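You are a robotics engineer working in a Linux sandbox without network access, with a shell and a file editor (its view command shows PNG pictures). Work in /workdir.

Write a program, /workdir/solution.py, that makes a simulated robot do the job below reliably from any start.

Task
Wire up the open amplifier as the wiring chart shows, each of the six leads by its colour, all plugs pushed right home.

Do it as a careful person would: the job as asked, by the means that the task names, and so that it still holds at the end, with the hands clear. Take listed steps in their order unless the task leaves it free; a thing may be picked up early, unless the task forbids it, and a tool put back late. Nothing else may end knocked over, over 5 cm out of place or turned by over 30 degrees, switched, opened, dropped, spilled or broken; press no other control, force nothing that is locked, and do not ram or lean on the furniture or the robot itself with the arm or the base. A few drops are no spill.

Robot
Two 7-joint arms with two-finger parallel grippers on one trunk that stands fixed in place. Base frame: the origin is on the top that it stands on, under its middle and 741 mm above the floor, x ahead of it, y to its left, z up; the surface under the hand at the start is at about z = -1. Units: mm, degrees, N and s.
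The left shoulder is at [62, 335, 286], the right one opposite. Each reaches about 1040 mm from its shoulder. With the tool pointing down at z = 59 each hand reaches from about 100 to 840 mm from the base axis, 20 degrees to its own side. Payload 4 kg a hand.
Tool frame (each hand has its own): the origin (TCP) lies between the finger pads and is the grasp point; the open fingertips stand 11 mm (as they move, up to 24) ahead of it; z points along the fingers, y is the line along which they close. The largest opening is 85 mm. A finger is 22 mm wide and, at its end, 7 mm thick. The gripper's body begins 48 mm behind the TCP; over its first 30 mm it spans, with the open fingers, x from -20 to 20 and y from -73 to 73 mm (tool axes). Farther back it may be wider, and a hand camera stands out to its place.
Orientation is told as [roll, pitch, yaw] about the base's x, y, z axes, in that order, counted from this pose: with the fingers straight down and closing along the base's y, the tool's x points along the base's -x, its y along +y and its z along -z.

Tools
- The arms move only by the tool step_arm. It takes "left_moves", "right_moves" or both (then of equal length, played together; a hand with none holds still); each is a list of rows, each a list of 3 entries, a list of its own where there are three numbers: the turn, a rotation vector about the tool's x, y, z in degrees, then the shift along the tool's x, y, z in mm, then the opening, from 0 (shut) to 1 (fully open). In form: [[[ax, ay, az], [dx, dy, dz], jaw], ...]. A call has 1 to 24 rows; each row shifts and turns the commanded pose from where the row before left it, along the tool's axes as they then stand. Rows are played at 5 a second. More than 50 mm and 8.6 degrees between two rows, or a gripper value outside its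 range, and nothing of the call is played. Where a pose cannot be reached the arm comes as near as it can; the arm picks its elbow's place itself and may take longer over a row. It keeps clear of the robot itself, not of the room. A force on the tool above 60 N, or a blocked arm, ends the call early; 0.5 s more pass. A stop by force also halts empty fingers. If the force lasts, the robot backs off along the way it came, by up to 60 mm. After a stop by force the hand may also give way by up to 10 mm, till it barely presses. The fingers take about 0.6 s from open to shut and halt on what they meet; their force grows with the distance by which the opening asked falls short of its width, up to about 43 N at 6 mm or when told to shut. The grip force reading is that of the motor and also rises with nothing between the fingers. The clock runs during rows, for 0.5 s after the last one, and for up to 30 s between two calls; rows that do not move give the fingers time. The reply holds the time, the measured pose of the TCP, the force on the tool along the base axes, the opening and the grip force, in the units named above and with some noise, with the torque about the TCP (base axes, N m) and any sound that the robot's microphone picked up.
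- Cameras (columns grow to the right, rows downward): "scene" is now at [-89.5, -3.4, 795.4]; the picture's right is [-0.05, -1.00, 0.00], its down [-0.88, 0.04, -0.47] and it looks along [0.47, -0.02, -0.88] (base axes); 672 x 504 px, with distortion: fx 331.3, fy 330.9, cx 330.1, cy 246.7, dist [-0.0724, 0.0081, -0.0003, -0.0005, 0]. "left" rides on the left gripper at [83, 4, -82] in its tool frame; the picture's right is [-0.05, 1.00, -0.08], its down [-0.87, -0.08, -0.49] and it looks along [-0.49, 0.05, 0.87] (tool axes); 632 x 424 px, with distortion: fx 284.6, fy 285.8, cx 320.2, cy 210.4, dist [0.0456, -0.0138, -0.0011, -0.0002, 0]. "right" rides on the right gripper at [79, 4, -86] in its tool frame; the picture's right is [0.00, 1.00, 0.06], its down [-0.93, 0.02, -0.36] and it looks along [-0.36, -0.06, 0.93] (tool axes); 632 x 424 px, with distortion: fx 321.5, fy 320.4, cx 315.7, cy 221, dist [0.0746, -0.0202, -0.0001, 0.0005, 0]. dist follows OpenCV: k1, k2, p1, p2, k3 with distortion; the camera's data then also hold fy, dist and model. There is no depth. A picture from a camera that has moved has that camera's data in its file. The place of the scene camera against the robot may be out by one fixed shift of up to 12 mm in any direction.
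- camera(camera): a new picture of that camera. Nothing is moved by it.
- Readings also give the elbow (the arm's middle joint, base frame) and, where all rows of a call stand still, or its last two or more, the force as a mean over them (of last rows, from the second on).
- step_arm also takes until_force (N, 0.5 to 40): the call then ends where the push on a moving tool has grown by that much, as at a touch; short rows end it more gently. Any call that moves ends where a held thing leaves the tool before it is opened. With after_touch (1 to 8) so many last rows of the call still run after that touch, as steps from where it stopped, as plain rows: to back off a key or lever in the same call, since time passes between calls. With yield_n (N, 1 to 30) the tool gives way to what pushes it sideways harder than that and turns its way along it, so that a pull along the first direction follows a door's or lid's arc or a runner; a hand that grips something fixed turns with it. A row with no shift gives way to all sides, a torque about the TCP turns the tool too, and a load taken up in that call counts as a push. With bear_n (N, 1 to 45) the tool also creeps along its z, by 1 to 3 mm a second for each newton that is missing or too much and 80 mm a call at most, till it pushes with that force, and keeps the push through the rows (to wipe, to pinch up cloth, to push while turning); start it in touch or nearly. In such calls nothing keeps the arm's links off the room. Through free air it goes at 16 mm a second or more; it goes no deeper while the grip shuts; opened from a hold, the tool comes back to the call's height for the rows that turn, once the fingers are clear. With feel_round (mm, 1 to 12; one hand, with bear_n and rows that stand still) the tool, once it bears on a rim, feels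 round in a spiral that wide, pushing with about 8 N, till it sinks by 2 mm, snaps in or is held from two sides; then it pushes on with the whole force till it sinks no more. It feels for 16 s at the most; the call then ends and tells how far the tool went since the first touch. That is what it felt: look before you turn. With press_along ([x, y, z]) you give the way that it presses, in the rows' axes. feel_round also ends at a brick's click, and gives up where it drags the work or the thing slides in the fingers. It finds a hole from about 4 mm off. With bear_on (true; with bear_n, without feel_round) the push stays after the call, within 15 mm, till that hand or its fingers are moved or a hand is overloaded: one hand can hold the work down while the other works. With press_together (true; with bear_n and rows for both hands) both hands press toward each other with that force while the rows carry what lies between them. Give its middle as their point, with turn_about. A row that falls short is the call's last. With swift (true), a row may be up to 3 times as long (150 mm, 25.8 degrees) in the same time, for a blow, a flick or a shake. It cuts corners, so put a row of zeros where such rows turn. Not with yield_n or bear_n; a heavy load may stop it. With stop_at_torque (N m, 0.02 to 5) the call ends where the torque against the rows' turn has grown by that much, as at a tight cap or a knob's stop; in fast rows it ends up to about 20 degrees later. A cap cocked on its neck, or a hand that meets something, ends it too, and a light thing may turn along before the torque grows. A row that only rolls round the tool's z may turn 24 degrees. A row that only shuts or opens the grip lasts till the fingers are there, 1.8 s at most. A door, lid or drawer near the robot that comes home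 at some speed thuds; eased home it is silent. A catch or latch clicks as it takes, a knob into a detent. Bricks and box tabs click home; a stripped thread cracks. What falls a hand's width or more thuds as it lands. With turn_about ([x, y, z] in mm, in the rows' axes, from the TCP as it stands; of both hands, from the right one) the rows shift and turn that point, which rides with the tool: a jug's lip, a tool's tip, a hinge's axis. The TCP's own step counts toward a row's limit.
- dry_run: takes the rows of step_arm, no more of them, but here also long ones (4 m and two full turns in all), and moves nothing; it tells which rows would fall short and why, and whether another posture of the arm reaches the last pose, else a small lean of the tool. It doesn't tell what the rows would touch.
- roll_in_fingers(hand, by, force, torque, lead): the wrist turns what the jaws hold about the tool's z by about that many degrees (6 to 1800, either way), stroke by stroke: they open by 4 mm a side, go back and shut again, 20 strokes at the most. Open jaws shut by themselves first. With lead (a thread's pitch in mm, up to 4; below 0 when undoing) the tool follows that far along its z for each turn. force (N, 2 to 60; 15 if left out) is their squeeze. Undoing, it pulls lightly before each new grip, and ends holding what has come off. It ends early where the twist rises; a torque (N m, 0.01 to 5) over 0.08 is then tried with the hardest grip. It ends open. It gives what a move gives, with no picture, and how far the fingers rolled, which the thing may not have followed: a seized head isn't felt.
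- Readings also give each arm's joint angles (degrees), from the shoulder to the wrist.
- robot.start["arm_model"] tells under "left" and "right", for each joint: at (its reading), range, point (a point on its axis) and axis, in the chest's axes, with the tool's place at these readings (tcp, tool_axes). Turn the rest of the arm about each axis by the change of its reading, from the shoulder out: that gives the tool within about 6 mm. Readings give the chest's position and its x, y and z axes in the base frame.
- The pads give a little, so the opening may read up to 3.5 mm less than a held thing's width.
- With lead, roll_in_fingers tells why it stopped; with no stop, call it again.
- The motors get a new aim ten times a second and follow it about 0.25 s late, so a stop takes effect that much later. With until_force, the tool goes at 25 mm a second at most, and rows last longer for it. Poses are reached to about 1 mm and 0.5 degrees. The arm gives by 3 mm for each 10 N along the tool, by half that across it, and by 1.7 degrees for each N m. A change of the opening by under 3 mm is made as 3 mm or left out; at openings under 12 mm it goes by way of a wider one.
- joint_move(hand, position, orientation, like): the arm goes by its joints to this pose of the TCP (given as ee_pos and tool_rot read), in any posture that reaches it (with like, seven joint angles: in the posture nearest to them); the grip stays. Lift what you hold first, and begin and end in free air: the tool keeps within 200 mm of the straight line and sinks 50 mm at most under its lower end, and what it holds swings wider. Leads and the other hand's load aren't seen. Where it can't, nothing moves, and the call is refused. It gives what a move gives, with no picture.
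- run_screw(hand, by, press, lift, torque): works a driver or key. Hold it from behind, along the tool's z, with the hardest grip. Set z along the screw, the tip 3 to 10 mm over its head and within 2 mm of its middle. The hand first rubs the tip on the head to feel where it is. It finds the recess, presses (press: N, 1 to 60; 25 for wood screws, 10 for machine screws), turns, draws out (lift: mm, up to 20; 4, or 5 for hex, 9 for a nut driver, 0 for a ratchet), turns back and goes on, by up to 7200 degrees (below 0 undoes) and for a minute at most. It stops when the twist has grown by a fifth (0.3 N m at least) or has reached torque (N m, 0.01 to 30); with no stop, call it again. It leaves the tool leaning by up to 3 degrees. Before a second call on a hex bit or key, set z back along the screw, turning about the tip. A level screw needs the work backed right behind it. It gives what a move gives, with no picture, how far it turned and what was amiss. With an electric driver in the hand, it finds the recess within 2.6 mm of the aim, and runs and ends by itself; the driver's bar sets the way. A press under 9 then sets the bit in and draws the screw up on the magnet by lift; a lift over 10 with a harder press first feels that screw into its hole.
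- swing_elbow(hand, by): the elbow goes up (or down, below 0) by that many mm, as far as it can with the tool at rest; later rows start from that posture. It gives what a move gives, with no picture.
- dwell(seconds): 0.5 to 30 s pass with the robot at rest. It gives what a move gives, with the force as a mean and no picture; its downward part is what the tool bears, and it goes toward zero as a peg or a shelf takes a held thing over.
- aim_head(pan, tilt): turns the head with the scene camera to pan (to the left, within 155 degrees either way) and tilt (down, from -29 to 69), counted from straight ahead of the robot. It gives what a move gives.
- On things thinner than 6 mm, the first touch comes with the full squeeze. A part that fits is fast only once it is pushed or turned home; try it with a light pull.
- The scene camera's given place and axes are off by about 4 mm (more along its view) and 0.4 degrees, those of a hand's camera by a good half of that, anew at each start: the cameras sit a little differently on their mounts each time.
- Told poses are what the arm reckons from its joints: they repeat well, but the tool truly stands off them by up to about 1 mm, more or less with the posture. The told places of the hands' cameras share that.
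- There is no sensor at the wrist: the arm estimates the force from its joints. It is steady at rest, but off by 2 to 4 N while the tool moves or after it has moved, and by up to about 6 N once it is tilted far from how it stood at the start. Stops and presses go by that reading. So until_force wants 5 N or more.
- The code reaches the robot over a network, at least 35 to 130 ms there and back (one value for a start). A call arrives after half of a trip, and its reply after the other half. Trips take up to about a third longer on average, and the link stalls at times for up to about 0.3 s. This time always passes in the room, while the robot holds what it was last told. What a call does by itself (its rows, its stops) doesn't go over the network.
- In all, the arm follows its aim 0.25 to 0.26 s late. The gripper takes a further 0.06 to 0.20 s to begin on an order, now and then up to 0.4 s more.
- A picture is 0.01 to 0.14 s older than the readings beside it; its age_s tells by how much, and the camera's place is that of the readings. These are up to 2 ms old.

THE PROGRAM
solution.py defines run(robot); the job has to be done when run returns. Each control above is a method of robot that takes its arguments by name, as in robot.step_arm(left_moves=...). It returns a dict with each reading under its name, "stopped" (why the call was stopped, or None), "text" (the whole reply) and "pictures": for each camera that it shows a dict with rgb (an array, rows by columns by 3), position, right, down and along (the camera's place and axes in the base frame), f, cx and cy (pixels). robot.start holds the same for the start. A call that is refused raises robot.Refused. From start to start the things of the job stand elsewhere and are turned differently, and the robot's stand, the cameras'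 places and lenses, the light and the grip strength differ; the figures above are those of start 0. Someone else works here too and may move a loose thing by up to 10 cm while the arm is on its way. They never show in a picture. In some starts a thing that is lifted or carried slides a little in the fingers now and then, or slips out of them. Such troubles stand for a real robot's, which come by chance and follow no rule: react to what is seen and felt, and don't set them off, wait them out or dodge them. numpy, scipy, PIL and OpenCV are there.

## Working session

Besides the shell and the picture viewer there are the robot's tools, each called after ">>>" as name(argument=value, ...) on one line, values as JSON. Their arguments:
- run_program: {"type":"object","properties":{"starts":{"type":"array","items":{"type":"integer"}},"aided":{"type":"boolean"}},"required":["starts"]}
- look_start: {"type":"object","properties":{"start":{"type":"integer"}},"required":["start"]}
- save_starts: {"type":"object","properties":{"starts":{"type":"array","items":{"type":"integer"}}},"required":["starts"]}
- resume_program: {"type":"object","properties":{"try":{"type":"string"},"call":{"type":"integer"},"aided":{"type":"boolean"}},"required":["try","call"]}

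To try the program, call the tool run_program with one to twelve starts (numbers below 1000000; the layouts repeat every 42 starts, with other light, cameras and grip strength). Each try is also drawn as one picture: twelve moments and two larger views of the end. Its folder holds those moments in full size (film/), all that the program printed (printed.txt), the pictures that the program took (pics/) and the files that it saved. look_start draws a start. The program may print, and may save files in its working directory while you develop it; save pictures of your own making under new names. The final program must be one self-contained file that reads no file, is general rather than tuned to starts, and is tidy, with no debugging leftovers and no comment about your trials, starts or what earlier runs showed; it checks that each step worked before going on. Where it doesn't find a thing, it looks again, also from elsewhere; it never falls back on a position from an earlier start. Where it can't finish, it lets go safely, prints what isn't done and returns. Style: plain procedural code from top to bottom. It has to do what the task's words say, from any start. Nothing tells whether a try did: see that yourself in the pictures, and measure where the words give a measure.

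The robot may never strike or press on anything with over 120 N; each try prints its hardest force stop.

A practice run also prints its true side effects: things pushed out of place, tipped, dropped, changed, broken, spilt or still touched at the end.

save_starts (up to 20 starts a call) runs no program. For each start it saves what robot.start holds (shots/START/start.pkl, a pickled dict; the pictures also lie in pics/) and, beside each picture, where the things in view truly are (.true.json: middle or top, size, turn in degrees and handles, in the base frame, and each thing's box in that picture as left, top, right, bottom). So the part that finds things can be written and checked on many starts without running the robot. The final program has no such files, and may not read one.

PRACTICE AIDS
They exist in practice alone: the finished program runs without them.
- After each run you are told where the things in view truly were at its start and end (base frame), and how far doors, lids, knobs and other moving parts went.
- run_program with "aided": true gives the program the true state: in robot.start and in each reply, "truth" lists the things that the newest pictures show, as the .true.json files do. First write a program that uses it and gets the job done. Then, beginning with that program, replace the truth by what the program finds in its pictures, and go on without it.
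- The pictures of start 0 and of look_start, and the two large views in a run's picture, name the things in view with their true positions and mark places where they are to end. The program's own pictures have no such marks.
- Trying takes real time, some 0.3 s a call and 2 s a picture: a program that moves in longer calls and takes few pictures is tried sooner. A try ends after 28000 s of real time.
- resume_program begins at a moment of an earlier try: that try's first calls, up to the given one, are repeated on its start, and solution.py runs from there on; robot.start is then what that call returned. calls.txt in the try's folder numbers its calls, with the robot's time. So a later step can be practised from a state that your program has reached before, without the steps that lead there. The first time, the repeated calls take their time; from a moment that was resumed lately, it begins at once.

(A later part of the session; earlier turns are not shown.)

```bash
cd /workdir && cat src/50_job.py; cat dev/dbg.py dev/off.py dev/mk.sh dev/mont.py
```

```text
# ---------------------------------------------------------------- handling the plugs

# Where the pin is tried, from the expected middle of the hole: (toward the hand, along the line of the fingers).
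PROBES = ((0, 0), (2.4, 0), (-2.4, 0), (4.8, 0), (-4.8, 0), (0, 2.2), (0, -2.2))
PAD_CORNER = np.array([PAD_HALF_WIDTH, 0.0, FINGERTIP])


def holds(hand, back=GRIP_BACK):
    return abs(W.reading[hand + "_finger_gap"] - opening(back, 0)) < 1.7


def let_go(hand):
    set_gap(hand, opening())
    withdraw(hand)


def forget_lead(colour, last_seen):
    """Takes a lead that has been carried off out of the maps, and notes where to look for it."""
    W.ground[W.ground == ground_code(colour)] = BARE
    W.plugs = [plug for plug in W.plugs if plug.colour != colour]
    W.last_seen[colour] = last_seen


def take_up(pick):
    """Closes the fingers on a plug that lies on the bench.  Gives the place of its face in the tool's frame, or None."""
    hand = pick.hand

    def pose_on(plug):
        return pick_pose(plug.face - pick.back * W.scale * plug.axis, plug.axis, pick.lean, pick.flip)

    W.tried_grips.append((hand, pick.plug.face - pick.back * W.scale * pick.plug.axis, pick.lean))
    p, R = pose_on(pick.plug)
    set_gap(hand, max(pick.gap, opening()))
    if not (rest(other(hand)) and travel(hand, pick.q, (stand_off(p, R), R))):
        return None
    plug = refine_plug([take(hand)], pick.plug, 6)
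    if plug is None:
        return None
    p, R = pose_on(plug)
    if pick.gap < W.gap[hand]:
        set_gap(hand, pick.gap)
    on_the_bench = tip_height(p, R) < 1.8
    if come_down(hand, p, R, (28, 15)):
        follow(hand, [(p - 5 * UP * on_the_bench, R)], 4.0, until_force=6)
        short = measured_pose(hand)[0][2] - p[2]
        if short < 2.5:
            shift(hand, UP * (0.8 if on_the_bench else -short))
            set_gap(hand, 0.0)
            if holds(hand, pick.back):
                p, R = measured_pose(hand)
                return (plug.face - p) @ R * [1, 0, 1]
            set_gap(hand, pick.gap)
    withdraw(hand)
    return None


def put_down(hand, p, R):
    follow(hand, [(p - 3 * UP, R)], 4.0, until_force=6)
    let_go(hand)


def move_plug(move):
    """Lays a plug in a better place."""
    hand, face = move.hand, take_up(move)
    if face is None:
        return
    p, R = measured_pose(hand)
    for end_p, end_R, end_q in move.onward:
        here, there = p + R @ face, end_p + end_R @ face
        stations = ((here, 0), (here + 25 * UP, 0), (here + 50 * UP, 0.1), (there + 50 * UP, 1), (there + 10 * UP, 1))
        poses = plan_carry(hand, face, stations, end_q, end_R)
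        if poses:
            arrived = follow(hand, poses, 25.0)
            W.last_seen[move.plug.colour] = measured_pose(hand)[0]
            return put_down(hand, end_p, end_R) if arrived else let_go(hand)
    let_go(hand)


def route_to_socket(here, option):
    """The stations of a plug's face from where it is to a point over its socket.

    The first plug of a lead goes so high that the other one hangs clear, and sets that one down on its way in.
    """
    top = socket_top(option.socket)
    over = top + 10 * option.side + 62 * UP
    if option.landing is None:
        return ((here, 0), (here + 20 * UP, 0), (at_height(0.85 * here + 0.15 * top, top[2] + 65), 0.25),
                (at_height(0.5 * here + 0.5 * top, top[2] + 85), 0.85), (over, 1))
    hang = top + option.landing + 20 * option.side
    corners = []
    if off_case(np.linspace(here, hang, 30)[4:-4]).min() == 0 and off_case(here) > 0:
        corners = [from_amp((-CASE_HALF[0] - 45, np.clip(to_amp(end)[1], -CASE_HALF[1] - 30, CASE_HALF[1] + 30)), 0)
                   for end in (here, hang)]
    plan = at_height([here] + corners + [hang], 0.0)
    under = cells(np.linspace(plan[:-1], plan[1:], 30))
    plan[:, 2] = W.bench + 265 * W.scale + np.clip(np.maximum(W.heights[2][under], W.loops[under]).max(), 30, 110)
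    gone = np.r_[0, np.cumsum(norm(np.diff(plan, axis=0)))]
    return ([(here, 0), (here + 40 * UP, 0)] + list(zip(plan, 0.3 + 0.5 * gone / gone[-1]))
            + [(at_height(hang, W.bench + 180 * W.scale), 0.9), (over + 70 * unit(option.landing) + 25 * UP, 1), (over, 1)])


def sight_socket(sightings, socket):
    """The top of a socket as the hand's camera has seen it from close by."""
    def misses(x):
        return np.concatenate([x / 1.2] + [(hole_misses(view, holes, x) / [[0.35 if hole[0] == socket else 1.2]
                                                                           for hole in holes]).ravel()
                                           for view, holes in sightings if holes])

    return socket_top(socket) + least_squares(misses, np.zeros(3), loss="soft_l1", f_scale=2.0).x


def bear_down(hand, most, lowest):
    """Pushes down in small steps without wandering sideways, until a snap, a force or a height; then eases off."""
    start, idle = measured_pose(hand)[0], W.reading[hand + "_contact_force"][2]
    sent, snapped = np.zeros(3), False
    for _ in range(20):
        snapped = heard("snap")
        step = (start - measured_pose(hand)[0]) * [0.6, 0.6, 0] - 2.2 * UP
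        sent += step
        if not shift(hand, step):
            return snapped or heard("snap")
        if snapped or measured_pose(hand)[0][2] < lowest or W.reading[hand + "_contact_force"][2] - idle > most:
            break
    shift(hand, 0.8 * (measured_pose(hand)[0] - start - sent))
    return heard("snap") or snapped


def press_shoulder(hand, top, R):
    """Pushes home a plug that stands in its socket, with the pads' corners on its back end, on both sides of the cord.
    That gives more force than the grip does."""
    home = top + PLUG_BODY * W.scale * UP - R @ PAD_CORNER
    for toward in (0, 2, -2):
        set_gap(hand, opening())
        if not come_down(hand, home - toward * unit(R[:, 2] * [1, 1, 0]), R, (17, 13, 10)):
            return False
        set_gap(hand, 7.5)
        shift(hand, -16 * UP, 3.0, until_force=8)
        if measured_pose(hand)[0][2] < home[2] - 3.5:
            return False
        if bear_down(hand, 46, home[2] - 3.5):
            return True
    return False


def push_home(hand, socket, face, R):
    """Finds the hole with the pin and pushes the plug in until it has snapped."""
    pin = W.scale * (13 if socket in JACK_SOCKETS else 9)
    toward = unit(-R[:, 2] * [1, 1, 0])
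    sightings = []
    for rise in (pin + 22, pin + 14):
        view = take(hand)
        sightings.append((view, find_holes(view, 7)))
        top = sight_socket(sightings, socket)
        if not come_down(hand, top - R @ face, R, (rise,)):
            return False
    if not any(holes for _, holes in sightings):
        return False
    heard("snap")
    for along, across in PROBES:
        aside = along * toward + across * R[:, 1]
        home = top + aside - R @ face
        if not (come_down(hand, home, R, (pin + 8, pin + 4)) and holds(hand)):
            return False
        shift(hand, -(pin + 12) * UP, 2.5, until_force=13)
        if "snap" in W.sounds or measured_pose(hand)[0][2] < home[2] + pin - 3:
            if bear_down(hand, 19, home[2] - 2.5) or press_shoulder(hand, top + aside, R):
                return True
            set_gap(hand, opening())
            come_down(hand, home, R, (10, 4))
            set_gap(hand, 0.0)
            shift(hand, 30 * UP, 5.0)
            return False
        come_down(hand, home, R, (pin + 12,))
    return False


def deliver(hand, colour, face, options):
    """Takes a held plug to a socket, pushes it home and lets go.  Failing that, lays it back where it was."""
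    p, R = measured_pose(hand)
    for option in options[:14]:
        poses = plan_carry(hand, face, route_to_socket(p + R @ face, option), option.q, option.R)
        if poses:
            break
        W.tried_sides.append((hand, option.socket, option.side))
    else:
        return put_down(hand, p, R)
    if follow(hand, poses, 30.0) and holds(hand) and push_home(hand, option.socket, face, option.R):
        W.seated[option.socket] = colour
        update_heights()
        forget_lead(colour, socket_top(option.socket) + (0 if option.landing is None else 170 * unit(option.landing)))
        W.tried_landings += [] if option.landing is None else [(option.socket, option.landing)]
    elif holds(hand):
        W.tried_sides.append((hand, option.socket, option.side))
        reached = np.argmin([norm(on_way - measured_pose(hand)[0]) for on_way, _ in poses])
        if follow(hand, poses[reached::-1], 30.0):
            return put_down(hand, p, R)
    else:
        forget_lead(colour, measured_pose(hand)[0])
    let_go(hand)


def plug_in(pick):
    face = take_up(pick)
    if face is not None:
        deliver(pick.hand, pick.plug.colour, face, pick.onward)


def reach_seated(hand, socket, side, lean, q):
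    """Brings the open fingers round a plug that stands in a socket."""
    p, R = seated_pose(socket, side, lean)
    set_gap(hand, opening())
    if not (rest(other(hand)) and travel(hand, q, (stand_off(p, R) + 30 * UP, R))):
        return None
    view = take(hand)
    top = sight_socket([(view, find_holes(view, 7))], socket)
    p += top - socket_top(socket)
    return top if follow(hand, [(p - 25 * R[:, 2] + 4 * UP, R)], 16.0) and follow(hand, [(p, R)], until_force=9) else None


def replug(colour, pull):
    """Pulls out the one seated plug of a lead and delivers it anew, which lays the other plug on the bench again."""
    hand = pull.hand
    top = reach_seated(hand, pull.socket, pull.side, pull.lean, pull.q)
    if top is not None:
        set_gap(hand, 0.0)
        p, R = measured_pose(hand)
        if holds(hand) and shift(hand, 35 * UP, 3.0) and holds(hand):
            heard("pop")
            del W.seated[pull.socket]
            update_heights()
            return deliver(hand, colour, (top - p) @ R * [1, 0, 1], pull.onward)
    W.tried_sides.append((hand, pull.socket, heading(pull.side)))
    let_go(hand)


# ---------------------------------------------------------------- keeping track

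# Places on the bench, in the amplifier's measure, from which the leads are looked for.
LOOKOUTS = (((60, -290), "right"), ((-130, -270), "right"), ((-210, -70), "right"),
            ((-210, 70), "left"), ((-130, 270), "left"), ((70, 290), "left"))


def working_hand():
    return max(HANDS, key=lambda hand: np.abs(joints(hand) - rest_posture(hand)).max())


def look_down(hand, point, distance):
    return go_and_look(hand, point, distance) or go_and_look(other(hand), point, distance)


def search_amp():
    """Looks round for the amplifier with the head, the arms out of the way."""
    for hand in HANDS:
        rest(hand)
    for pan in (0, 25, -25):
        order(W.robot.aim_head, pan=pan, tilt=60)
        if spot_amp(take("scene")):
            return True
    return False


def inspect_amp():
    """Follows the amplifier if it has been moved, and strikes off the plugs that are no longer in their sockets."""
    view = look_down(working_hand(), from_amp((-20, 0), 70), 300)
    if view and 3 * len(find_holes(view, 6)) < len(SOCKETS) - len(W.seated):
        middle, yaw = W.amp_middle, W.amp_yaw
        if (spot_amp(view) or search_amp()) and norm(W.amp_middle - middle) + 100 * abs(W.amp_yaw - yaw) > 12:
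            update_heights()
            view = look_down(view.camera, from_amp((-20, 0), 70), 300) or view
        else:
            W.amp_middle, W.amp_yaw = middle, yaw
        for search in (16, 5):
            holes = find_holes(view, search)
            if holes:
                fit_amp([(view, holes)], False)
    for socket, _, _ in find_holes(view, 4, list(W.seated)) if view else []:
        forget_lead(W.seated.pop(socket), socket_top(socket))
    update_heights()


def find_lead(colour, hand):
    """Takes a fresh look at a lead's loose plugs and measures them.  Searches the bench if they are gone."""
    spots = [middle_of(plug) for plug in loose_plugs(colour)]
    if len(spots) == 2 and norm(spots[0] - spots[1]) < 130:
        spots = [np.mean(spots, 0)]
    if colour in W.last_seen:
        spots.insert(0, W.last_seen.pop(colour))
    looks = [(hand, on_bench(spot), distance) for distance in (230, 350) for spot in spots]
    wide = [(who, from_amp(place, PLUG_RADIUS), 340) for place, who in LOOKOUTS]
    if anchor_of(colour) is not None:
        wide = sorted(wide, key=lambda look: norm(look[1] - socket_top(anchor_of(colour))))[:3]
    for look in looks + wide:
        views = [look_down(*look)]
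        if views[0]:
            survey(views[0])
            update_heights()
            fresh = [plug for plug in loose_plugs(colour) if plug.view is views[0]]
            measured = list(filter(None, [measure_plug(views[0].camera, plug, views) for plug in fresh]))
            W.plugs = [plug for plug in W.plugs if all(plug is not old for old in fresh)] + measured
            if measured:
                return True
    return False


def wire_lead(colour):
    """Works on one lead until it is done, or for as long as there is something to try."""
    for _ in range(9):
        if not open_sockets(colour):
            return
        guess = best_pick(colour, deliveries(colour)) if loose_plugs(colour) and colour not in W.last_seen else None
        pick = move = None
        if find_lead(colour, guess.hand if guess else working_hand()):
            options = deliveries(colour)
            pick = best_pick(colour, options)
            least = min((option.cost for hand in HANDS for by_lean in options[hand] for option in by_lean), default=0)
            move = best_move(colour, options) if pick is None or pick.cost > least + 6.5 else None
        if move and (pick is None or move.cost + 4.5 < pick.cost):
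            move_plug(move)
            continue
        if pick:
            plug_in(pick)
        elif anchor_of(colour) is not None and (pull := best_pull(colour)):
            replug(colour, pull)
        else:
            return
        inspect_amp()


# ---------------------------------------------------------------- the job

def set_up(robot):
    vars(W).clear()
    W.robot, W.reading, W.sounds, W.random = robot, robot.start, "", np.random.default_rng(0)
    W.arm = {hand: arm_model(robot.start, hand) for hand in HANDS}
    W.gap = dict.fromkeys(HANDS, FULL_GAP)
    W.camera_fix = {camera: np.zeros(6) for camera in HANDS + ("scene",)}
    W.white = dict.fromkeys(HANDS, np.array([1.05, 1.03, 0.92]))
    W.camera_mount = {hand: (robot.start["pictures"][hand]["position"] - measured_pose(hand)[0]) @ measured_pose(hand)[1]
                      for hand in HANDS}
    W.scale, W.bench, W.wiring, W.seated = 1.0, -3.0, None, {}
    W.plugs, W.last_seen, W.tried_grips, W.tried_sides, W.tried_landings = [], {}, [], [], []
    W.heights, W.loops = [np.full(MAP_XY.shape[:2], 200.0)] * 3, np.zeros(MAP_XY.shape[:2])
    W.clutter = np.zeros(MAP_XY.shape[:2], bool)
    W.ground = np.full(MAP_XY.shape[:2], UNSEEN, np.int8)


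def study_bench():
    """Measures the amplifier with both hands' cameras, reads the chart and maps the leads."""
    if not (spot_amp(as_view("scene", W.robot.start["pictures"]["scene"])) or search_amp()):
        return False
    W.chart = SimpleNamespace(foot=W.amp_middle + [125, 0], yaw=0.0, scale=1.5, lean=np.radians(30))
    update_heights()
    sightings, views = [], []
    for hand in HANDS:
        way = 1 if hand == "left" else -1
        colours = []
        for across, distance, yaw in ((0, 300, 0), (-60 * way, 240, way * np.pi / 2), (60 * way, 240, -way * np.pi / 2)):
            view = go_and_look(hand, from_amp((-20, across), SOCKET_HEIGHT + 5), distance, (0, -across / 120, -1), yaw)
            for search in (20, 5):
                holes = find_holes(view, search) if view else []
                if len(holes) > 3:
                    fit_amp(sightings + [(view, holes)], True)
            if len(holes) > 3:
                sightings.append((view, holes))
                colours += [hole[2] / hole[2].mean() for hole in holes]
                W.white[hand] = np.median(colours, 0)
        update_heights()
        for sideways in (0, 0.4, -0.4):
            if W.wiring is None:
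                view = go_and_look(hand, at_height(W.amp_middle + [110, 0], W.bench + 150), 290, (1, sideways, -0.8), 0)
                score, chart = spot_chart(view) if view else (0, None)
                if score > 0.6:
                    W.chart, W.wiring = chart, read_chart(view, chart)
                    update_heights()
        views += [go_and_look(hand, from_amp(place, 30), 320) for place, who in LOOKOUTS if who == hand]
    for view in filter(None, views):
        survey(view)
    update_heights()
    return len(sightings) > 1 and W.wiring is not None


def wiring_turn(colour):
    """The leads are wired from the middle of the case outward, so that the hand need not reach across finished ones."""
    back, left = SOCKETS[list(W.wiring[colour])].mean(0)
    return abs(left) - 0.8 * back


def run(robot):
    set_up(robot)
    if not study_bench():
        print("Not done: the amplifier or its wiring chart could not be made out; no lead is plugged in.")
        return
    for _ in range(2):
        for colour in sorted(W.wiring, key=wiring_turn):
            wire_lead(colour)
    for hand in HANDS:
        rest(hand)
    for colour in W.wiring:
        for socket in open_sockets(colour):
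            print(f"Not done: the {colour} lead is not plugged into {SOCKET_NAMES[socket]}.")


# ---- debug wrappers
import pickle,time,traceback
_out=open('log.txt','w');_t0=time.time();_log=[];_truth={}
np.set_printoptions(precision=1,suppress=True,linewidth=220)
def say(*a): print('%5.0f %4.0f'%(W.reading['time'],time.time()-_t0),*[round(float(x),2) if isinstance(x,(float,np.floating)) else x for x in a],file=_out,flush=True)
def wrap(name,after):
    f=globals()[name]
    def g(*a,**k):
        r=f(*a,**k);after(r,*a,**k);return r
    globals()[name]=g
class Counted:
    def __init__(s,r): s.r=r;s.n=0
    def __getattr__(s,k):
        f=getattr(s.r,k)
        if k in('start','Refused'): return f
        def g(**kw):
            s.n+=1
            try: r=f(**kw)
            except s.r.Refused as e: say('  REFUSED',k,e);raise
            if k=='dry_run' and 'fall short' in r['text']: say('  dry',r['text'][:170])
            elif k!='dry_run' and k!='camera' and (r['stopped'] and 'until_force' not in kw or 'out of reach' in r['text']): say('  STOP',k,r['stopped'] or r['text'][-200:])
            if r.get('heard'): say('  heard',r['heard'])
            return r
        return g
def take(camera):
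    r=W.robot.camera(camera=camera);pic=r['pictures'][camera]
    _log.append((camera,pic,{k:v for k,v in W.reading.items() if k not in('pictures','truth')},r.get('truth')))
    _truth['now']=r.get('truth') or [];_truth['n']=W.robot.n
    return as_view(camera,pic)
def tr(colour): return [(t['centre'],t.get('tilt')) for t in _truth.get('now',[]) if t['name']==colour+' plug']
def hd(a): return int(np.degrees(np.arctan2(a[1],a[0])))
def pl(p): return '%s h%d t%d s%.2f'%(middle_of(p).round(),hd(p.axis),-np.degrees(np.arcsin(p.axis[2])),p.score)
def now(c): return [(t['centre'],t.get('tilt')) for t in W.reading.get('truth',[]) if t['name']==c+' plug']
def near(p): return min(now(_truth['c']),key=lambda t:norm(t[0]-p),default=None)
wrap('study_bench',lambda r:say('study',r,W.amp_middle,np.degrees(W.amp_yaw),W.bench,'%.3f'%W.scale,[W.camera_fix[h][:3] for h in HANDS],{c:sum(p.colour==c for p in W.plugs) for c in TINTS}))
wrap('find_lead',lambda r,c,h:(_truth.update(c=c),say('find',c,r,'#%d'%(len(_log)-1),[pl(p) for p in loose_plugs(c)],tr(c))))
wrap('best_pick',lambda r,c,o:say('  pick',r and (r.hand,pl(r.plug),'lean %d gap %d cost %.1f onward %.1f sock %d'%(r.lean,r.gap,r.cost,r.onward[0].cost,r.onward[0].socket))))
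wrap('best_pull',lambda r,c:say('  PULL',r and (r.hand,r.socket,r.lean,r.cost)))
wrap('best_move',lambda r,c,o:say('  move',r and (r.hand,pl(r.plug),'back %d lean %d flip %d cost %.1f'%(r.back,r.lean,r.flip,r.cost),r.onward[0][0])))
wrap('refine_plug',lambda r,v,p,s=5:s==6 and say('    refine #%d'%(len(_log)-1),r and ((r.face-p.face)[:2],hd(r.axis)-hd(p.axis))))
def _tu(r,pick):
    h=pick.hand;p,R=measured_pose(h);_truth['tip']=tip_height(p,R);_truth['lean']=pick.lean
    say('  take_up',r if r is not None else 'FAILED','back',pick.back,'gap',W.reading[h+'_finger_gap'],W.reading[h+'_grasp_force'],'tip z',tip_height(p,R),near(p),'call',W.robot.n)
wrap('take_up',_tu)
wrap('travel',lambda r,h,*a:r or say('  travel failed',h))
wrap('go_and_look',lambda r,h,t,*a:r or say('  no view',h,t))
wrap('plan_carry',lambda r,*a:r or say('  no carry'))
wrap('route_to_socket',lambda r,here,o:say('  route sock',o.socket,'side',hd(o.side),'way',o.landing is not None and (hd(o.landing),int(norm(o.landing))),o.q.round(),'%.1f'%o.cost))
wrap('sight_socket',lambda r,ss,s:say('    sight #%d'%(len(_log)-1),r-socket_top(s),[x[0] for x in ss[-1][1]]) or _truth.update(top=r))
_ia=inspect_amp
def inspect_amp():
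    a=dict(W.seated);m=W.amp_middle;_ia()
    if a!=W.seated or m is not W.amp_middle: say('INSPECT #%d'%(len(_log)-1),set(a)-set(W.seated),W.amp_middle-m)
_ph=push_home
def rel(e,R): return np.array([e@unit(-R[:,2]*[1,1,0]),e@R[:,1],e[2]])
def push_home(hand,socket,face,R):
    _truth['face']=face;_truth['first']=None;_truth['k']=0;_truth['sh']=0;r=_ph(hand,socket,face,R);_truth.pop('face');t=near(socket_top(socket));f=_truth['first']
    say('  PUSH',socket,r,hand,'probes',_truth['k'],'shoulder',_truth['sh'],'lean',_truth['lean'],'tip',_truth['tip'],'err',f and t and (rel(np.array(f[0])-t[0],R),f[1],t[1]),'call',W.robot.n);return r
def _cd(r,h,p,R,rises):
    if 'face' in _truth and len(rises)==2 and _truth['first'] is None: _truth['first']=near(p)
wrap('come_down',_cd)
def where(h):
    p,R=measured_pose(h);return rel(p+R@_truth['face']-_truth['top'],R),W.reading[h+'_contact_force'][2],near(p)
def _sh(r,h,by,*a,**k):
    _truth['peak']=max(_truth.get('peak',0),W.reading[h+'_contact_force'][2])
    if 'face' in _truth and k:
        _truth['peak']=0;_truth['k' if k['until_force']>10 else 'sh']+=1;say('    probe',k.get('until_force'),*where(h))
wrap('shift',_sh)
wrap('bear_down',lambda r,h,m,l:'face' in _truth and say('    bear',m,r,'peak',_truth['peak'],*where(h)))
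_run=run
def run(robot):
    try: _run(Counted(robot));say('END',W.seated)
    except Exception: traceback.print_exc(file=_out);_out.flush();raise
    finally: pickle.dump((_log,{k:v for k,v in vars(W).items() if k not in('robot','heights','loops','reading','clutter','plugs')}),open('log.pkl','wb'))
import pickle,glob,sys,time
sys.path.insert(0,'dev')
from mont import mont
exec(''.join(open(f).read() for f in sorted(glob.glob('src/*.py'))))
np.set_printoptions(precision=2,suppress=True,linewidth=200)
def load(d):
    log,w=pickle.load(open(d+'/log.pkl','rb'))
    vars(W).clear();W.white=dict.fromkeys(HANDS,np.array([1.05,1.03,.92]));vars(W).update(w);W.clutter=np.zeros(MAP_XY.shape[:2],bool);update_heights()
    V=[]
    for cam,pic,rd,tr in log:
        W.reading=rd;v=as_view(cam,pic);v.truth=tr;v.reading=rd;V.append(v)
    return V
_load=load
def load(d):
    V=_load(d)
    if '011_' in d or '010_' in d:
        for h in HANDS: W.white[h]=np.median([x[2]/x[2].mean() for v in [v for v in V if v.camera==h][:3] for x in find_holes(v,5)],0)
    return V
cd /workdir; cat src/*.py dev/dbg.py > solution.py; python -m py_compile solution.py && date
import sys,cv2,numpy as np
def mont(ims,cols,out):
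    h=max(i.shape[0] for i in ims);w=max(i.shape[1] for i in ims)
    rows=(len(ims)+cols-1)//cols
    M=np.zeros((rows*h,cols*w,3),np.uint8)
    for k,i in enumerate(ims):
        M[k//cols*h:k//cols*h+i.shape[0],k%cols*w:k%cols*w+i.shape[1]]=i
    cv2.imwrite(out,M)
if __name__=='__main__':
    out=sys.argv[1];cols=int(sys.argv[2]);sc=float(sys.argv[3])
    ims=[]
    for f in sys.argv[4:]:
        i=cv2.imread(f); i=cv2.resize(i,None,fx=sc,fy=sc,interpolation=cv2.INTER_CUBIC if sc>1 else cv2.INTER_AREA)
        cv2.putText(i,f[-28:],(2,12),0,0.4,(0,255,255),1); ims.append(i)
    mont(ims,cols,out)
```

```bash
cd /workdir && for k in 0 1 2 3 4 5 6 7; do echo "== $k"; grep -E "PUSH|INSPECT|PULL|FAILED|pop|END|STOP|REFUSED" runs/017_start$k/log.txt | cut -c1-170; done
```

```text
== 0
  255  205   PUSH 7 True left probes 1 shoulder 0 lean 55.0 tip 3.52 err (array([-0.6,  0.8, 14. ]), 0, 1) call 113
  277  222   PULL ('left', 7, np.float64(55.0), np.float64(7.082014790773008))
  289  233   heard pop
  317  270   PUSH 7 True left probes 2 shoulder 0 lean 55.0 tip 3.52 err (array([-0.1, -1.4, 12. ]), 1, 1) call 152
  413  362   PUSH 8 True right probes 1 shoulder 0 lean 45.0 tip 2.98 err (array([-1., -1., 14.]), 1, 2) call 206
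  496  444   PUSH 4 True left probes 1 shoulder 0 lean 50.0 tip 1.14 err (array([-1.,  0., 14.]), 1, 1) call 245
  591  538   PUSH 9 True right probes 2 shoulder 0 lean 45.0 tip 8.29 err (array([-2.2, -0.1, 15. ]), 1, 0) call 308
  648  597   PUSH 2 True right probes 1 shoulder 0 lean 45.0 tip 0.79 err (array([-1. , -0.2, 18. ]), 1, 1) call 339
  712  659   PUSH 3 True left probes 1 shoulder 0 lean 55.0 tip 6.3 err (array([-1.2,  0.8, 17. ]), 1, 2) call 377
  777  740   PUSH 5 True left probes 1 shoulder 0 lean 55.0 tip 1.21 err (array([-0.9,  0.3, 13. ]), 1, 0) call 416
  792  754   PULL ('right', 5, np.float64(45.0), np.float64(8.174279258584278))
  820  776   heard pop
  843  814   PUSH 10 True right probes 1 shoulder 0 lean 55.0 tip 1.21 err (array([ 0.,  0., 13.]), 1, 0) call 453
  917  904   PUSH 5 True left probes 3 shoulder 0 lean 50.0 tip 12.33 err (array([-1.3, -0.6, 14. ]), 1, 2) call 499
 1005  998   PUSH 0 True right probes 2 shoulder 0 lean 35.0 tip 0.66 err (array([-2.,  0., 19.]), 1, 0) call 542
 1056 1071   PUSH 1 True right probes 1 shoulder 0 lean 35.0 tip 11.07 err (array([-1.2, -0.8, 19. ]), 2, 1) call 577
 1118 1165   PUSH 11 True right probes 1 shoulder 0 lean 55.0 tip 0.59 err None call 613
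 1143 1189 INSPECT #115 set() [-1.6  0.4]
 1155 1200   PULL ('left', 11, np.float64(55.0), np.float64(4.787518706740043))
 1176 1220   heard pop
 1203 1270   PUSH 6 True left probes 1 shoulder 0 lean 55.0 tip 0.59 err None call 658
 1281 1352   PUSH 11 True right probes 1 shoulder 1 lean 35.0 tip 3.04 err None call 709
 1300 1362 END {7: 'yellow', 8: 'yellow', 4: 'red', 9: 'red', 2: 'green', 3: 'green', 10: 'blue', 5: 'blue', 0: 'white', 1: 'white', 6: 'purple', 11: 'purple'}
== 1
  154  120   take_up FAILED back 19.3 gap 23.2 0.1 tip z 95.23 ([63.0, 153.0, 3.0], 90) call 57
  186  145   take_up FAILED back 12.5 gap 22.4 0.1 tip z 95.29 ([63.0, 153.0, 3.0], 90) call 70
  489  408   PUSH 4 True right probes 1 shoulder 0 lean 45.0 tip 1.17 err (array([-1.,  0., 13.]), 1, 1) call 225
  563  474   PUSH 9 True left probes 1 shoulder 0 lean 45.0 tip 13.5 err (array([ 1.4, -0.1, 16. ]), 2, 1) call 262
  624  540   PUSH 2 True right probes 1 shoulder 0 lean 45.0 tip 0.96 err (array([ 0.2, -1. , 20. ]), 1, 0) call 298
  682  592   PUSH 3 True left probes 1 shoulder 0 lean 45.0 tip 11.08 err (array([ 0.9,  0.3, 19. ]), 1, 0) call 332
  758  688   PUSH 10 True left probes 1 shoulder 0 lean 55.0 tip 1.19 err (array([ 1., -0., 16.]), 0, 0) call 367
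  820  781   PUSH 5 True left probes 1 shoulder 1 lean 50.0 tip 11.45 err (array([-1.3, -0.6, 13. ]), 3, 2) call 417
  948  902   PUSH 1 True left probes 1 shoulder 0 lean 35.0 tip 0.73 err (array([ 0.,  0., 19.]), 0, 0) call 472
 1024 1010   PUSH 0 True right probes 1 shoulder 1 lean 35.0 tip 0.8 err (array([-1.8,  1.3, 17. ]), 1, 2) call 530
 1084 1087   PUSH 11 True right probes 1 shoulder 0 lean 35.0 tip 0.24 err None call 566
 1162 1195   PUSH 6 True right probes 2 shoulder 1 lean 35.0 tip 11.32 err None call 617
 1239 1282   PUSH 8 True right probes 1 shoulder 0 lean 55.0 tip 0.92 err (array([ 1., -0., 15.]), 1, 2) call 657
 1301 1368   PUSH 7 True left probes 2 shoulder 0 lean 35.0 tip 12.46 err (array([-2. , -0.3, 15. ]), 0, 0) call 701
 1318 1382 END {4: 'red', 9: 'red', 2: 'green', 3: 'green', 10: 'blue', 5: 'blue', 1: 'white', 0: 'white', 11: 'purple', 6: 'purple', 8: 'yellow', 7: 'yellow'}
== 2
  133  110   PUSH 7 True left probes 1 shoulder 0 lean 55.0 tip 0.83 err (array([-0.8,  0.6, 14. ]), 1, 1) call 53
  303  257   PUSH 8 True right probes 2 shoulder 0 lean 45.0 tip 4.15 err (array([-0.9, -0.3, 14. ]), 1, 2) call 151
  445  399   PUSH 4 True left probes 1 shoulder 1 lean 50.0 tip 1.39 err (array([ 0.3,  0.9, 15. ]), 1, 0) call 226
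  508  465   PUSH 9 True right probes 1 shoulder 0 lean 40.0 tip 10.86 err (array([ 0., -0., 15.]), 1, 1) call 259
  575  537   PUSH 2 True right probes 1 shoulder 0 lean 55.0 tip 0.89 err (array([ 0.,  0., 19.]), 1, 0) call 295
  647  606   PUSH 3 True left probes 1 shoulder 0 lean 35.0 tip 9.23 err (array([ 0.9,  0.3, 18. ]), 2, 1) call 335
  707  683   PUSH 5 True left probes 1 shoulder 0 lean 55.0 tip 0.83 err (array([-0.2, -1. , 14. ]), 0, 1) call 373
  771  766   PUSH 10 True right probes 1 shoulder 0 lean 35.0 tip 3.21 err (array([ 0.,  0., 14.]), 2, 3) call 415
  901  921   PUSH 1 True right probes 1 shoulder 1 lean 55.0 tip 0.9 err (array([-1. ,  0.2, 20. ]), 1, 0) call 488
  982 1012   PUSH 0 True left probes 1 shoulder 0 lean 35.0 tip 1.08 err (array([ 0.5,  0.9, 18. ]), 1, 1) call 531
 1040 1082   PUSH 11 True right probes 1 shoulder 0 lean 35.0 tip 0.89 err None call 567
 1064 1104   PULL ('right', 11, np.float64(35.0), np.float64(6.1347896192534135))
 1082 1128   heard pop
 1109 1184   PUSH 6 True right probes 1 shoulder 0 lean 35.0 tip 0.89 err None call 604
 1169 1258   PUSH 11 True right probes 1 shoulder 0 lean 35.0 tip 1.17 err None call 641
 1183 1267 END {7: 'yellow', 8: 'yellow', 4: 'red', 9: 'red', 2: 'green', 3: 'green', 5: 'blue', 10: 'blue', 1: 'white', 0: 'white', 6: 'purple', 11: 'purple'}
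== 3
  193  136   take_up FAILED back 19.3 gap 21.6 0.1 tip z 497.0 ([16.0, 150.0, -3.0], 90) call 60
  213  154   take_up FAILED back 19.3 gap 22.4 0.1 tip z 82.71 ([80.0, 66.0, -3.0], 90) call 71
  327  232   take_up FAILED back 19.3 gap 22.1 0.2 tip z 94.17 ([80.0, 66.0, -3.0], 90) call 114
  396  287   take_up FAILED back 19.3 gap 22.4 0.0 tip z 90.43 ([25.0, 82.0, -3.0], 90) call 146
  418  306   take_up FAILED back 19.3 gap 22.1 0.1 tip z 87.31 ([-45.0, 157.0, -3.0], 90) call 159
  466  344   take_up FAILED back 12.5 gap 22.4 0.0 tip z 59.26 ([-45.0, 157.0, -3.0], 90) call 176
  535  428   PUSH 4 True right probes 1 shoulder 1 lean 50.0 tip 3.02 err (array([ 0., -0., 13.]), 4, 0) call 219
  599  497   PUSH 9 True right probes 1 shoulder 0 lean 35.0 tip 10.95 err (array([ 0.,  0., 14.]), 1, 3) call 257
  655  565   PUSH 3 True right probes 1 shoulder 0 lean 45.0 tip 0.34 err (array([ 0., -0., 17.]), 0, 0) call 287
  682  589   PULL ('right', 3, np.float64(50.0), np.float64(7.050745240187635))
  692  604   heard pop
  713  640   PUSH 3 True right probes 1 shoulder 0 lean 45.0 tip 0.34 err (array([ 1.4, -0.1, 18. ]), 1, 1) call 318
  803  769   PUSH 2 True left probes 1 shoulder 1 lean 40.0 tip 9.71 err (array([ 1.4,  0.4, 18. ]), 0, 2) call 376
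  899  939   PUSH 5 True left probes 3 shoulder 1 lean 50.0 tip 0.41 err (array([ 1.9, -0.7, 13. ]), 4, 2) call 437
 1006 1070   PUSH 10 True right probes 2 shoulder 0 lean 35.0 tip 0.37 err (array([-1.9, -0.7, 14. ]), 4, 3) call 501
 1108 1186   PUSH 0 True left probes 1 shoulder 0 lean 45.0 tip 0.28 err (array([ 0.6,  0.8, 19. ]), 4, 1) call 553
 1185 1245   take_up FAILED back 19.3 gap 22.4 0.1 tip z 100.16 ([86.0, 121.0, -3.0], 90) call 589
 1239 1311   PUSH 1 True right probes 1 shoulder 0 lean 40.0 tip 0.36 err (array([-1. ,  0.2, 19. ]), 0, 1) call 623
 1298 1374   PUSH 11 True right probes 1 shoulder 0 lean 35.0 tip 0.47 err None call 658
 1312 1383   REFUSED joint_move it found no way there; nothing moved
 1420 1513   PUSH 6 False left probes 6 shoulder 2 lean 35.0 tip -0.24 err None call 744
 1556 1697   PUSH 6 True left probes 1 shoulder 1 lean 50.0 tip 5.19 err None call 822
 1643 1772   take_up FAILED back 19.3 gap 22.1 0.0 tip z 95.95 ([18.0, 160.0, -3.0], 90) call 861
 1660 1788   take_up FAILED back 19.3 gap 22.1 0.1 tip z 103.68 ([18.0, 160.0, -3.0], 90) call 871
 1710 1823   take_up FAILED back 12.5 gap 21.6 0.0 tip z 58.9 ([18.0, 160.0, -3.0], 90) call 891
 1802 1889   take_up FAILED back 19.3 gap 22.4 0.0 tip z 77.57 ([56.0, 160.0, -3.0], 90) call 928
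 1818 1904   take_up FAILED back 19.3 gap 22.1 0.0 tip z 91.11 ([56.0, 160.0, -3.0], 90) call 937
 1913 2001   PUSH 8 True left probes 1 shoulder 0 lean 55.0 tip 0.27 err (array([ 0.,  0., 13.]), 1, 1) call 979
 1976 2045 END {4: 'red', 9: 'red', 3: 'green', 2: 'green', 5: 'blue', 10: 'blue', 0: 'white', 1: 'white', 11: 'purple', 6: 'purple', 8: 'yellow'}
== 4
  193  152   PUSH 7 True left probes 1 shoulder 0 lean 50.0 tip 1.17 err (array([ 0.8,  0.6, 14. ]), 1, 0) call 76
  263  240   PUSH 8 True right probes 1 shoulder 1 lean 35.0 tip 6.02 err (array([ 0.6,  0.8, 13. ]), 0, 3) call 125
  361  334   PUSH 4 True left probes 1 shoulder 0 lean 45.0 tip 1.09 err (array([ 0.,  1., 13.]), 1, 0) call 179
  422  403   PUSH 9 True right probes 1 shoulder 0 lean 35.0 tip 11.13 err (array([ 1.4,  0.1, 14. ]), 1, 1) call 214
  474  461   PUSH 2 True right probes 1 shoulder 0 lean 45.0 tip 1.06 err (array([ 0.6,  1.3, 17. ]), 1, 1) call 244
  615  636   PUSH 3 False left probes 1 shoulder 3 lean 40.0 tip 8.01 err (array([ -0.3,   0.9, -17. ]), 2, 4) call 356
  702  744   PUSH 3 True left probes 1 shoulder 1 lean 40.0 tip 7.98 err (array([ 0.,  0., 17.]), 0, 1) call 410
  775  851   PUSH 5 True left probes 1 shoulder 1 lean 55.0 tip 1.1 err (array([ 0.9, -0.3, 14. ]), 1, 1) call 460
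  791  870   PULL ('left', 5, np.float64(55.0), np.float64(7.6938064028410835))
  806  886   heard pop
  843  957   PUSH 5 True left probes 1 shoulder 1 lean 55.0 tip 1.1 err (array([ 0., -0., 12.]), 1, 0) call 509
  858  972   PULL ('right', 5, np.float64(45.0), np.float64(8.521704407248945))
  880  992   heard pop
  916 1056   PUSH 10 True right probes 1 shoulder 1 lean 55.0 tip 1.1 err (array([ 0.5,  0.9, 13. ]), 0, 3) call 560
  974 1124   PUSH 5 True right probes 1 shoulder 0 lean 35.0 tip 5.69 err (array([-0.3,  0.9, 13. ]), 1, 1) call 593
 1056 1229   PUSH 1 True left probes 1 shoulder 1 lean 45.0 tip 1.21 err (array([-0.2, -1. , 17. ]), 0, 2) call 643
 1119 1293   PUSH 0 True right probes 1 shoulder 0 lean 55.0 tip 5.74 err (array([-0.9, -0.3, 17. ]), 1, 0) call 685
 1200 1385   PUSH 11 True right probes 1 shoulder 1 lean 35.0 tip 0.6 err None call 737
 1317 1487   PUSH 6 True left probes 1 shoulder 1 lean 35.0 tip 1.13 err None call 812
 1337 1498 END {7: 'yellow', 8: 'yellow', 4: 'red', 9: 'red', 2: 'green', 3: 'green', 10: 'blue', 5: 'blue', 1: 'white', 0: 'white', 11: 'purple', 6: 'purple'}
== 5
  283  253   PUSH 7 True left probes 1 shoulder 1 lean 55.0 tip 0.89 err (array([ 0., -0., 15.]), 1, 2) call 140
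  339  309   PUSH 8 True right probes 1 shoulder 0 lean 45.0 tip 9.3 err (array([ 0.6,  1.3, 14. ]), 1, 2) call 179
  467  441   PUSH 4 True right probes 1 shoulder 1 lean 40.0 tip 0.45 err (array([-0.2,  1. , 14. ]), 1, 2) call 251
  522  496   PUSH 9 True right probes 1 shoulder 0 lean 40.0 tip 2.58 err (array([-1.4,  0.4, 13. ]), 0, 0) call 283
  581  575   PUSH 2 True right probes 1 shoulder 0 lean 55.0 tip 0.77 err (array([ 0.,  0., 18.]), 1, 1) call 321
  652  649   PUSH 3 True left probes 3 shoulder 0 lean 50.0 tip 12.74 err (array([ 3. ,  0.5, 19. ]), 1, 1) call 366
  717  731   PUSH 5 True left probes 1 shoulder 0 lean 55.0 tip 0.96 err (array([ 0., -0., 14.]), 2, 1) call 402
  852  902   PUSH 10 True right probes 1 shoulder 1 lean 35.0 tip 2.7 err (array([-1.,  0., 15.]), 1, 2) call 498
  980 1046   PUSH 1 True left probes 1 shoulder 1 lean 40.0 tip 1.18 err (array([ 0., -0., 19.]), 2, 2) call 572
 1044 1119   PUSH 0 True right probes 1 shoulder 0 lean 50.0 tip 0.88 err (array([-0.5,  0.9, 18. ]), 1, 1) call 614
 1046 1123   STOP step_arm  degrees)
 1133 1226   PUSH 11 True right probes 1 shoulder 0 lean 35.0 tip 1.0 err None call 670
 1158 1247   PULL ('right', 11, np.float64(40.0), np.float64(4.9677639420351145))
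 1173 1266   heard pop
 1199 1310   PUSH 6 True right probes 1 shoulder 0 lean 35.0 tip 1.0 err None call 705
 1270 1386   PUSH 11 True right probes 2 shoulder 0 lean 35.0 tip 1.09 err None call 748
 1286 1396 END {7: 'yellow', 8: 'yellow', 4: 'red', 9: 'red', 2: 'green', 3: 'green', 5: 'blue', 10: 'blue', 1: 'white', 0: 'white', 6: 'purple', 11: 'purple'}
== 6
  102   80   REFUSED joint_move it found no way there; nothing moved
  171  132   take_up FAILED back 39.0 gap 11.9 0.0 tip z 176.64 ([219.0, 251.0, -2.0], 81) call 76
  204  162   take_up FAILED back 39.0 gap 11.9 0.1 tip z 164.74 ([219.0, 250.0, -1.0], 80) call 95
  231  182   take_up FAILED back 39.0 gap 20.9 0.0 tip z 69.71 ([219.0, 250.0, -1.0], 80) call 106
  387  366   STOP step_arm stopped in row 3 (right hand): the held thing left the tool; the commanded pose is now the measured one
  388  366   PUSH 7 False right probes 5 shoulder 3 lean 55.0 tip -0.12 err (array([10.4, -1.2, 10. ]), 0, 35) call 228
  482  461   PUSH 4 True left probes 1 shoulder 0 lean 40.0 tip 0.49 err (array([ 0.,  0., 14.]), 1, 0) call 282
  552  539   PUSH 9 True right probes 1 shoulder 1 lean 55.0 tip 6.18 err (array([ 0.,  1., 12.]), 2, 0) call 332
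  605  605   PUSH 2 True right probes 1 shoulder 0 lean 50.0 tip 0.3 err (array([ 0.,  0., 16.]), 1, 1) call 368
  626  622   PULL ('right', 2, np.float64(55.0), np.float64(3.7350608250531105))
  638  635   heard pop
  660  671   PUSH 3 True right probes 1 shoulder 0 lean 50.0 tip 0.3 err (array([-0.2, -1. , 17. ]), 0, 1) call 400
  679  686   PULL ('left', 3, np.float64(55.0), np.float64(3.990223076263847))
  700  707   heard pop
  753  793   PUSH 2 False left probes 4 shoulder 1 lean 50.0 tip 0.3 err (array([ 4.3, -8.2, 17. ]), 6, 110) call 459
  825  882   PUSH 3 True right probes 3 shoulder 0 lean 55.0 tip 7.89 err (array([ 1.4, -0.4, 17. ]), 3, 2) call 507
  848  902   PULL ('left', 3, np.float64(55.0), np.float64(8.621342821127936))
  871  931   heard pop
  891  977   PUSH 3 True left probes 1 shoulder 0 lean 55.0 tip 7.89 err (array([ 0., -0., 17.]), 1, 1) call 542
  904  991   PULL ('right', 3, np.float64(55.0), np.float64(8.545365891620536))
  934 1016   heard pop
  956 1053   PUSH 2 True right probes 1 shoulder 0 lean 55.0 tip 7.89 err (array([-0.5, -0.9, 17. ]), 1, 0) call 572
  976 1071   PULL ('right', 2, np.float64(55.0), np.float64(8.191518032502625))
  994 1106   heard pop
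  997 1123   STOP step_arm stopped in row 8 (right hand): the held thing left the tool; the commanded pose is now the measured one
 1107 1260   PUSH 5 False left probes 7 shoulder 0 lean 50.0 tip 0.2 err (array([ 2.5,  2.6, -8. ]), 1, 4) call 663
 1231 1387   PUSH 5 True left probes 1 shoulder 0 lean 55.0 tip 0.46 err (array([-0.6,  0.8, 12. ]), 1, 2) call 726
 1248 1399   PULL ('right', 5, np.float64(55.0), np.float64(3.8632514419310016))
 1278 1417   heard pop
 1300 1444   PUSH 5 True right probes 1 shoulder 0 lean 55.0 tip 0.46 err (array([ 1. ,  0.2, 12. ]), 1, 0) call 763
 1334 1477   take_up FAILED back 12.5 gap 20.5 0.1 tip z 163.65 ([296.0, -45.0, 42.0], 0) call 786
 1348 1486   PULL ('right', 5, np.float64(55.0), np.float64(6.26926694082721))
 1363 1498   heard pop
 1400 1561   PUSH 10 True right probes 1 shoulder 1 lean 0.0 tip 163.65 err (array([ 0.5,  0.9, 10. ]), 1, 5) call 832
 1420 1582   PULL ('left', 10, np.float64(45.0), np.float64(4.705428138719476))
 1450 1618   heard pop
 1488 1693   STOP step_arm stopped in row 1 (left hand): the held thing left the tool; the commanded pose is now the measured one
 1497 1712   PUSH 5 True left probes 3 shoulder 1 lean 0.0 tip 163.65 err (array([ 0.6, -1.3, 11. ]), 7, 4) call 889
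 1565 1814   PUSH 10 True left probes 1 shoulder 1 lean 55.0 tip 5.61 err (array([ 0., -0., 14.]), 1, 1) call 939
 1649 1928   PUSH 1 True left probes 3 shoulder 1 lean 55.0 tip 0.36 err (array([ 1.4, -0.4, 18. ]), 4, 2) call 995
 1721 2005   PUSH 0 True right probes 1 shoulder 0 lean 35.0 tip 4.11 err (array([-0., -1., 19.]), 1, 1) call 1034
 1798 2104   STOP step_arm stopped in row 3 (right hand): the held thing left the tool; the commanded pose is now the measured one
 1799 2104   PUSH 11 False right probes 1 shoulder 2 lean 35.0 tip 2.8 err None call 1093
 1817 2116 INSPECT #165 set() [0.1 0.9]
 2016 2352   PUSH 7 True right probes 1 shoulder 1 lean 50.0 tip 0.52 err (array([ 0.6,  1.3, 13. ]), 0, 2) call 1239
 2034 2372   PULL ('left', 7, np.float64(55.0), np.float64(9.49084435686347))
 2058 2394   heard pop
 2101 2482   PUSH 7 True left probes 6 shoulder 0 lean 50.0 tip 0.52 err (array([ 1.3, -1.5, 14. ]), 2, 0) call 1297
 2122 2498 INSPECT #194 set() [-0.1 -1.4]
 2285 2633 END {4: 'red', 9: 'red', 5: 'blue', 10: 'blue', 1: 'white', 0: 'white', 7: 'yellow'}
== 7
  110   80   REFUSED joint_move it found no way there; nothing moved
  124   92   take_up FAILED back 12.5 gap 21.1 0.2 tip z 496.72 ([37.0, 110.0, -3.0], 90) call 37
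  240  191   PUSH 7 True left probes 1 shoulder 0 lean 45.0 tip -0.06 err (array([-0.6,  0.8, 12. ]), 1, 2) call 94
  257  204   PULL ('left', 7, np.float64(45.0), np.float64(3.1661305791693244))
  274  219   heard pop
  393  337   PUSH 4 True right probes 1 shoulder 0 lean 50.0 tip 0.52 err (array([-0.6,  0.8, 12. ]), 2, 1) call 179
  541  494   PUSH 9 True left probes 7 shoulder 1 lean 45.0 tip 10.2 err (array([-2.1,  0.9, 13. ]), 2, 3) call 275
  638  591   PUSH 3 True right probes 1 shoulder 0 lean 50.0 tip 0.66 err (array([-1.,  1., 17.]), 1, 2) call 332
  741  686   PUSH 2 True right probes 1 shoulder 0 lean 50.0 tip 5.25 err (array([-1. ,  0.2, 17. ]), 1, 1) call 388
  815  774   PUSH 10 True left probes 1 shoulder 0 lean 55.0 tip -0.04 err (array([-1.4, -0.1, 14. ]), 1, 1) call 427
  845  797   take_up FAILED back 12.5 gap 21.6 0.0 tip z 167.25 ([255.0, -157.0, 3.0], 59) call 447
  927  910   PUSH 5 True left probes 1 shoulder 1 lean 35.0 tip 8.67 err (array([-1. ,  1.7, 13. ]), 2, 2) call 511
 1153 1134   PUSH 0 True right probes 2 shoulder 0 lean 55.0 tip -0.85 err (array([ 0.,  0., 18.]), 2, 0) call 616
 1205 1213   PUSH 1 True left probes 1 shoulder 0 lean 50.0 tip 8.22 err (array([ 1.,  0., 18.]), 1, 1) call 653
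 1267 1279   PUSH 6 True right probes 1 shoulder 0 lean 40.0 tip 0.9 err None call 689
 1285 1292   REFUSED joint_move it found no way there; nothing moved
 1344 1339   PUSH 11 False left probes 0 shoulder 0 lean 50.0 tip -0.06 err None call 726
 1404 1408   PUSH 11 True left probes 1 shoulder 0 lean 55.0 tip 4.78 err None call 768
 1426 1423 END {4: 'red', 9: 'red', 3: 'green', 2: 'green', 10: 'blue', 5: 'blue', 0: 'white', 1: 'white', 6: 'purple', 11: 'purple'}
```

```bash
cd /workdir && awk '$1>=960 && $1<=1035' runs/017_start1/log.txt | cut -c1-200; echo; awk '$1>=760 && $1<=815' runs/017_start3/log.txt | cut -c1-200; echo;  awk '$1>=470 && $1<=495' runs/017_start1/log.txt | cut -c1-200; ls runs/017_start1
```

```text
  971  920 find white True #96 ['[180. -34.   4.] h-122 t0 s1.67'] [([180.0, -39.0, 3.0], 90), ([304.0, 42.0, 53.0], 0)]
  971  920   pick ('right', '[180. -34.   4.] h-122 t0 s1.67', 'lean 35 gap 22 cost 6.8 onward 0.9 sock 0')
  971  921   move ('left', '[180. -34.   4.] h-122 t0 s1.67', 'back 12 lean 0 flip -1 cost 2.4', array([148. , -70.4,  21.6]))
  984  930     refine #97 (array([ 1.1, -3.4]), 1)
  990  934   take_up [11.4 -0.  31.7] back 19.3 gap 13.6 33.5 tip z 0.8 ([180.0, -39.0, 3.0], 90) call 497
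  990  934   route sock 0 side 170 way False [ 78.  58. -24.  98.  74.  81.  23.] 0.9
  997  947     sight #98 [ 0.   0.3 -0.2] [0, 7]
  998  951     sight #99 [ 0.7  0.1 -0.7] [0, 7]
 1003  965     probe 13 [ 0.3 -0.4  1.8] 0.6 ([303.0, 111.0, 56.0], 1)
 1008  979     bear 19 False peak 19.9 [ 0.1 -0.4  0.6] 4.4 ([304.0, 111.0, 55.0], 2)
 1015  994     probe 8 [-6.4 -0.2 23.7] 2.1 ([303.0, 111.0, 56.0], 1)
 1021 1007   heard snap
 1024 1010     bear 46 True peak 38.2 [-6.5 -0.2 22.7] 9.2 ([302.0, 111.0, 55.0], 2)
 1024 1010   PUSH 0 True right probes 1 shoulder 1 lean 35.0 tip 0.8 err (array([-1.8,  1.3, 17. ]), 1, 2) call 530
 1034 1021   pick ('right', '[ 472. -230.    4.] h82 t0 s1.37', 'lean 35 gap 22 cost 7.9 onward 3.6 sock 6')

  763  673     refine #81 (array([0.6, 0.1]), 0)
  768  676   take_up [ 8.1 -0.  32.4] back 19.3 gap 13.3 30.7 tip z 9.71 ([223.0, -164.0, 2.0], 65) call 344
  768  676   route sock 2 side 59 way False [ 13.  46.  -0. 129. -70.  51.  -5.] 0.3
  775  694     sight #82 [ 0.4  0.8 -0. ] [1, 2, 5, 6, 8, 11]
  776  698     sight #83 [ 0.4  0.9 -0.1] [1, 2, 5, 8]
  782  711     probe 13 [-1.   0.2  3.5] 2.0 ([253.0, 33.0, 49.0], 1)
  786  722     bear 19 False peak 22.6 [-1.   0.1  2.8] 9.5 ([253.0, 33.0, 49.0], 0)
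  794  745     probe 8 [-8.7 -0.2 24.7] 5.2 ([252.0, 33.0, 49.0], 3)
  800  765   heard snap
  803  769     bear 46 True peak 47.5 [-8.2 -0.1 20.6] 13.3 ([252.0, 33.0, 46.0], 2)
  803  769   PUSH 2 True left probes 1 shoulder 1 lean 40.0 tip 9.71 err (array([ 1.4,  0.4, 18. ]), 0, 2) call 376
  813  782   pick ('left', '[352. 262.  -2.] h-112 t0 s1.80', 'lean 50 gap 21 cost 5.8 onward 4.0 sock 5')

  471  377   take_up [ 7.6 -0.  34. ] back 19.3 gap 14.0 33.6 tip z 1.17 ([278.0, -314.0, 3.0], 90) call 213
  471  377   route sock 4 side 90 way (-156, 283) [61. 57. -0. 78. 20. 86. 20.] 1.6
  482  396     sight #50 [ 1.7 -0.7  0. ] [2, 3, 4, 5, 6, 9, 10, 11]
  483  398     sight #51 [ 1.5 -0.8 -0.2] [2, 3, 4, 5, 6, 9, 10, 11]
  485  406   heard snap
  488  406     probe 13 [ 0.1 -0.1  0.5] -9.7 ([341.0, -67.0, 57.0], 1)
  489  408     bear 19 True peak 0 [ 0.  -0.2  0.5] -8.1 ([341.0, -67.0, 57.0], 1)
  489  408   PUSH 4 True right probes 1 shoulder 0 lean 45.0 tip 1.17 err (array([-1.,  0., 13.]), 1, 1) call 225
calls.txt
film
film.png
log.pkl
log.txt
pics
printed.txt
solution.py
```

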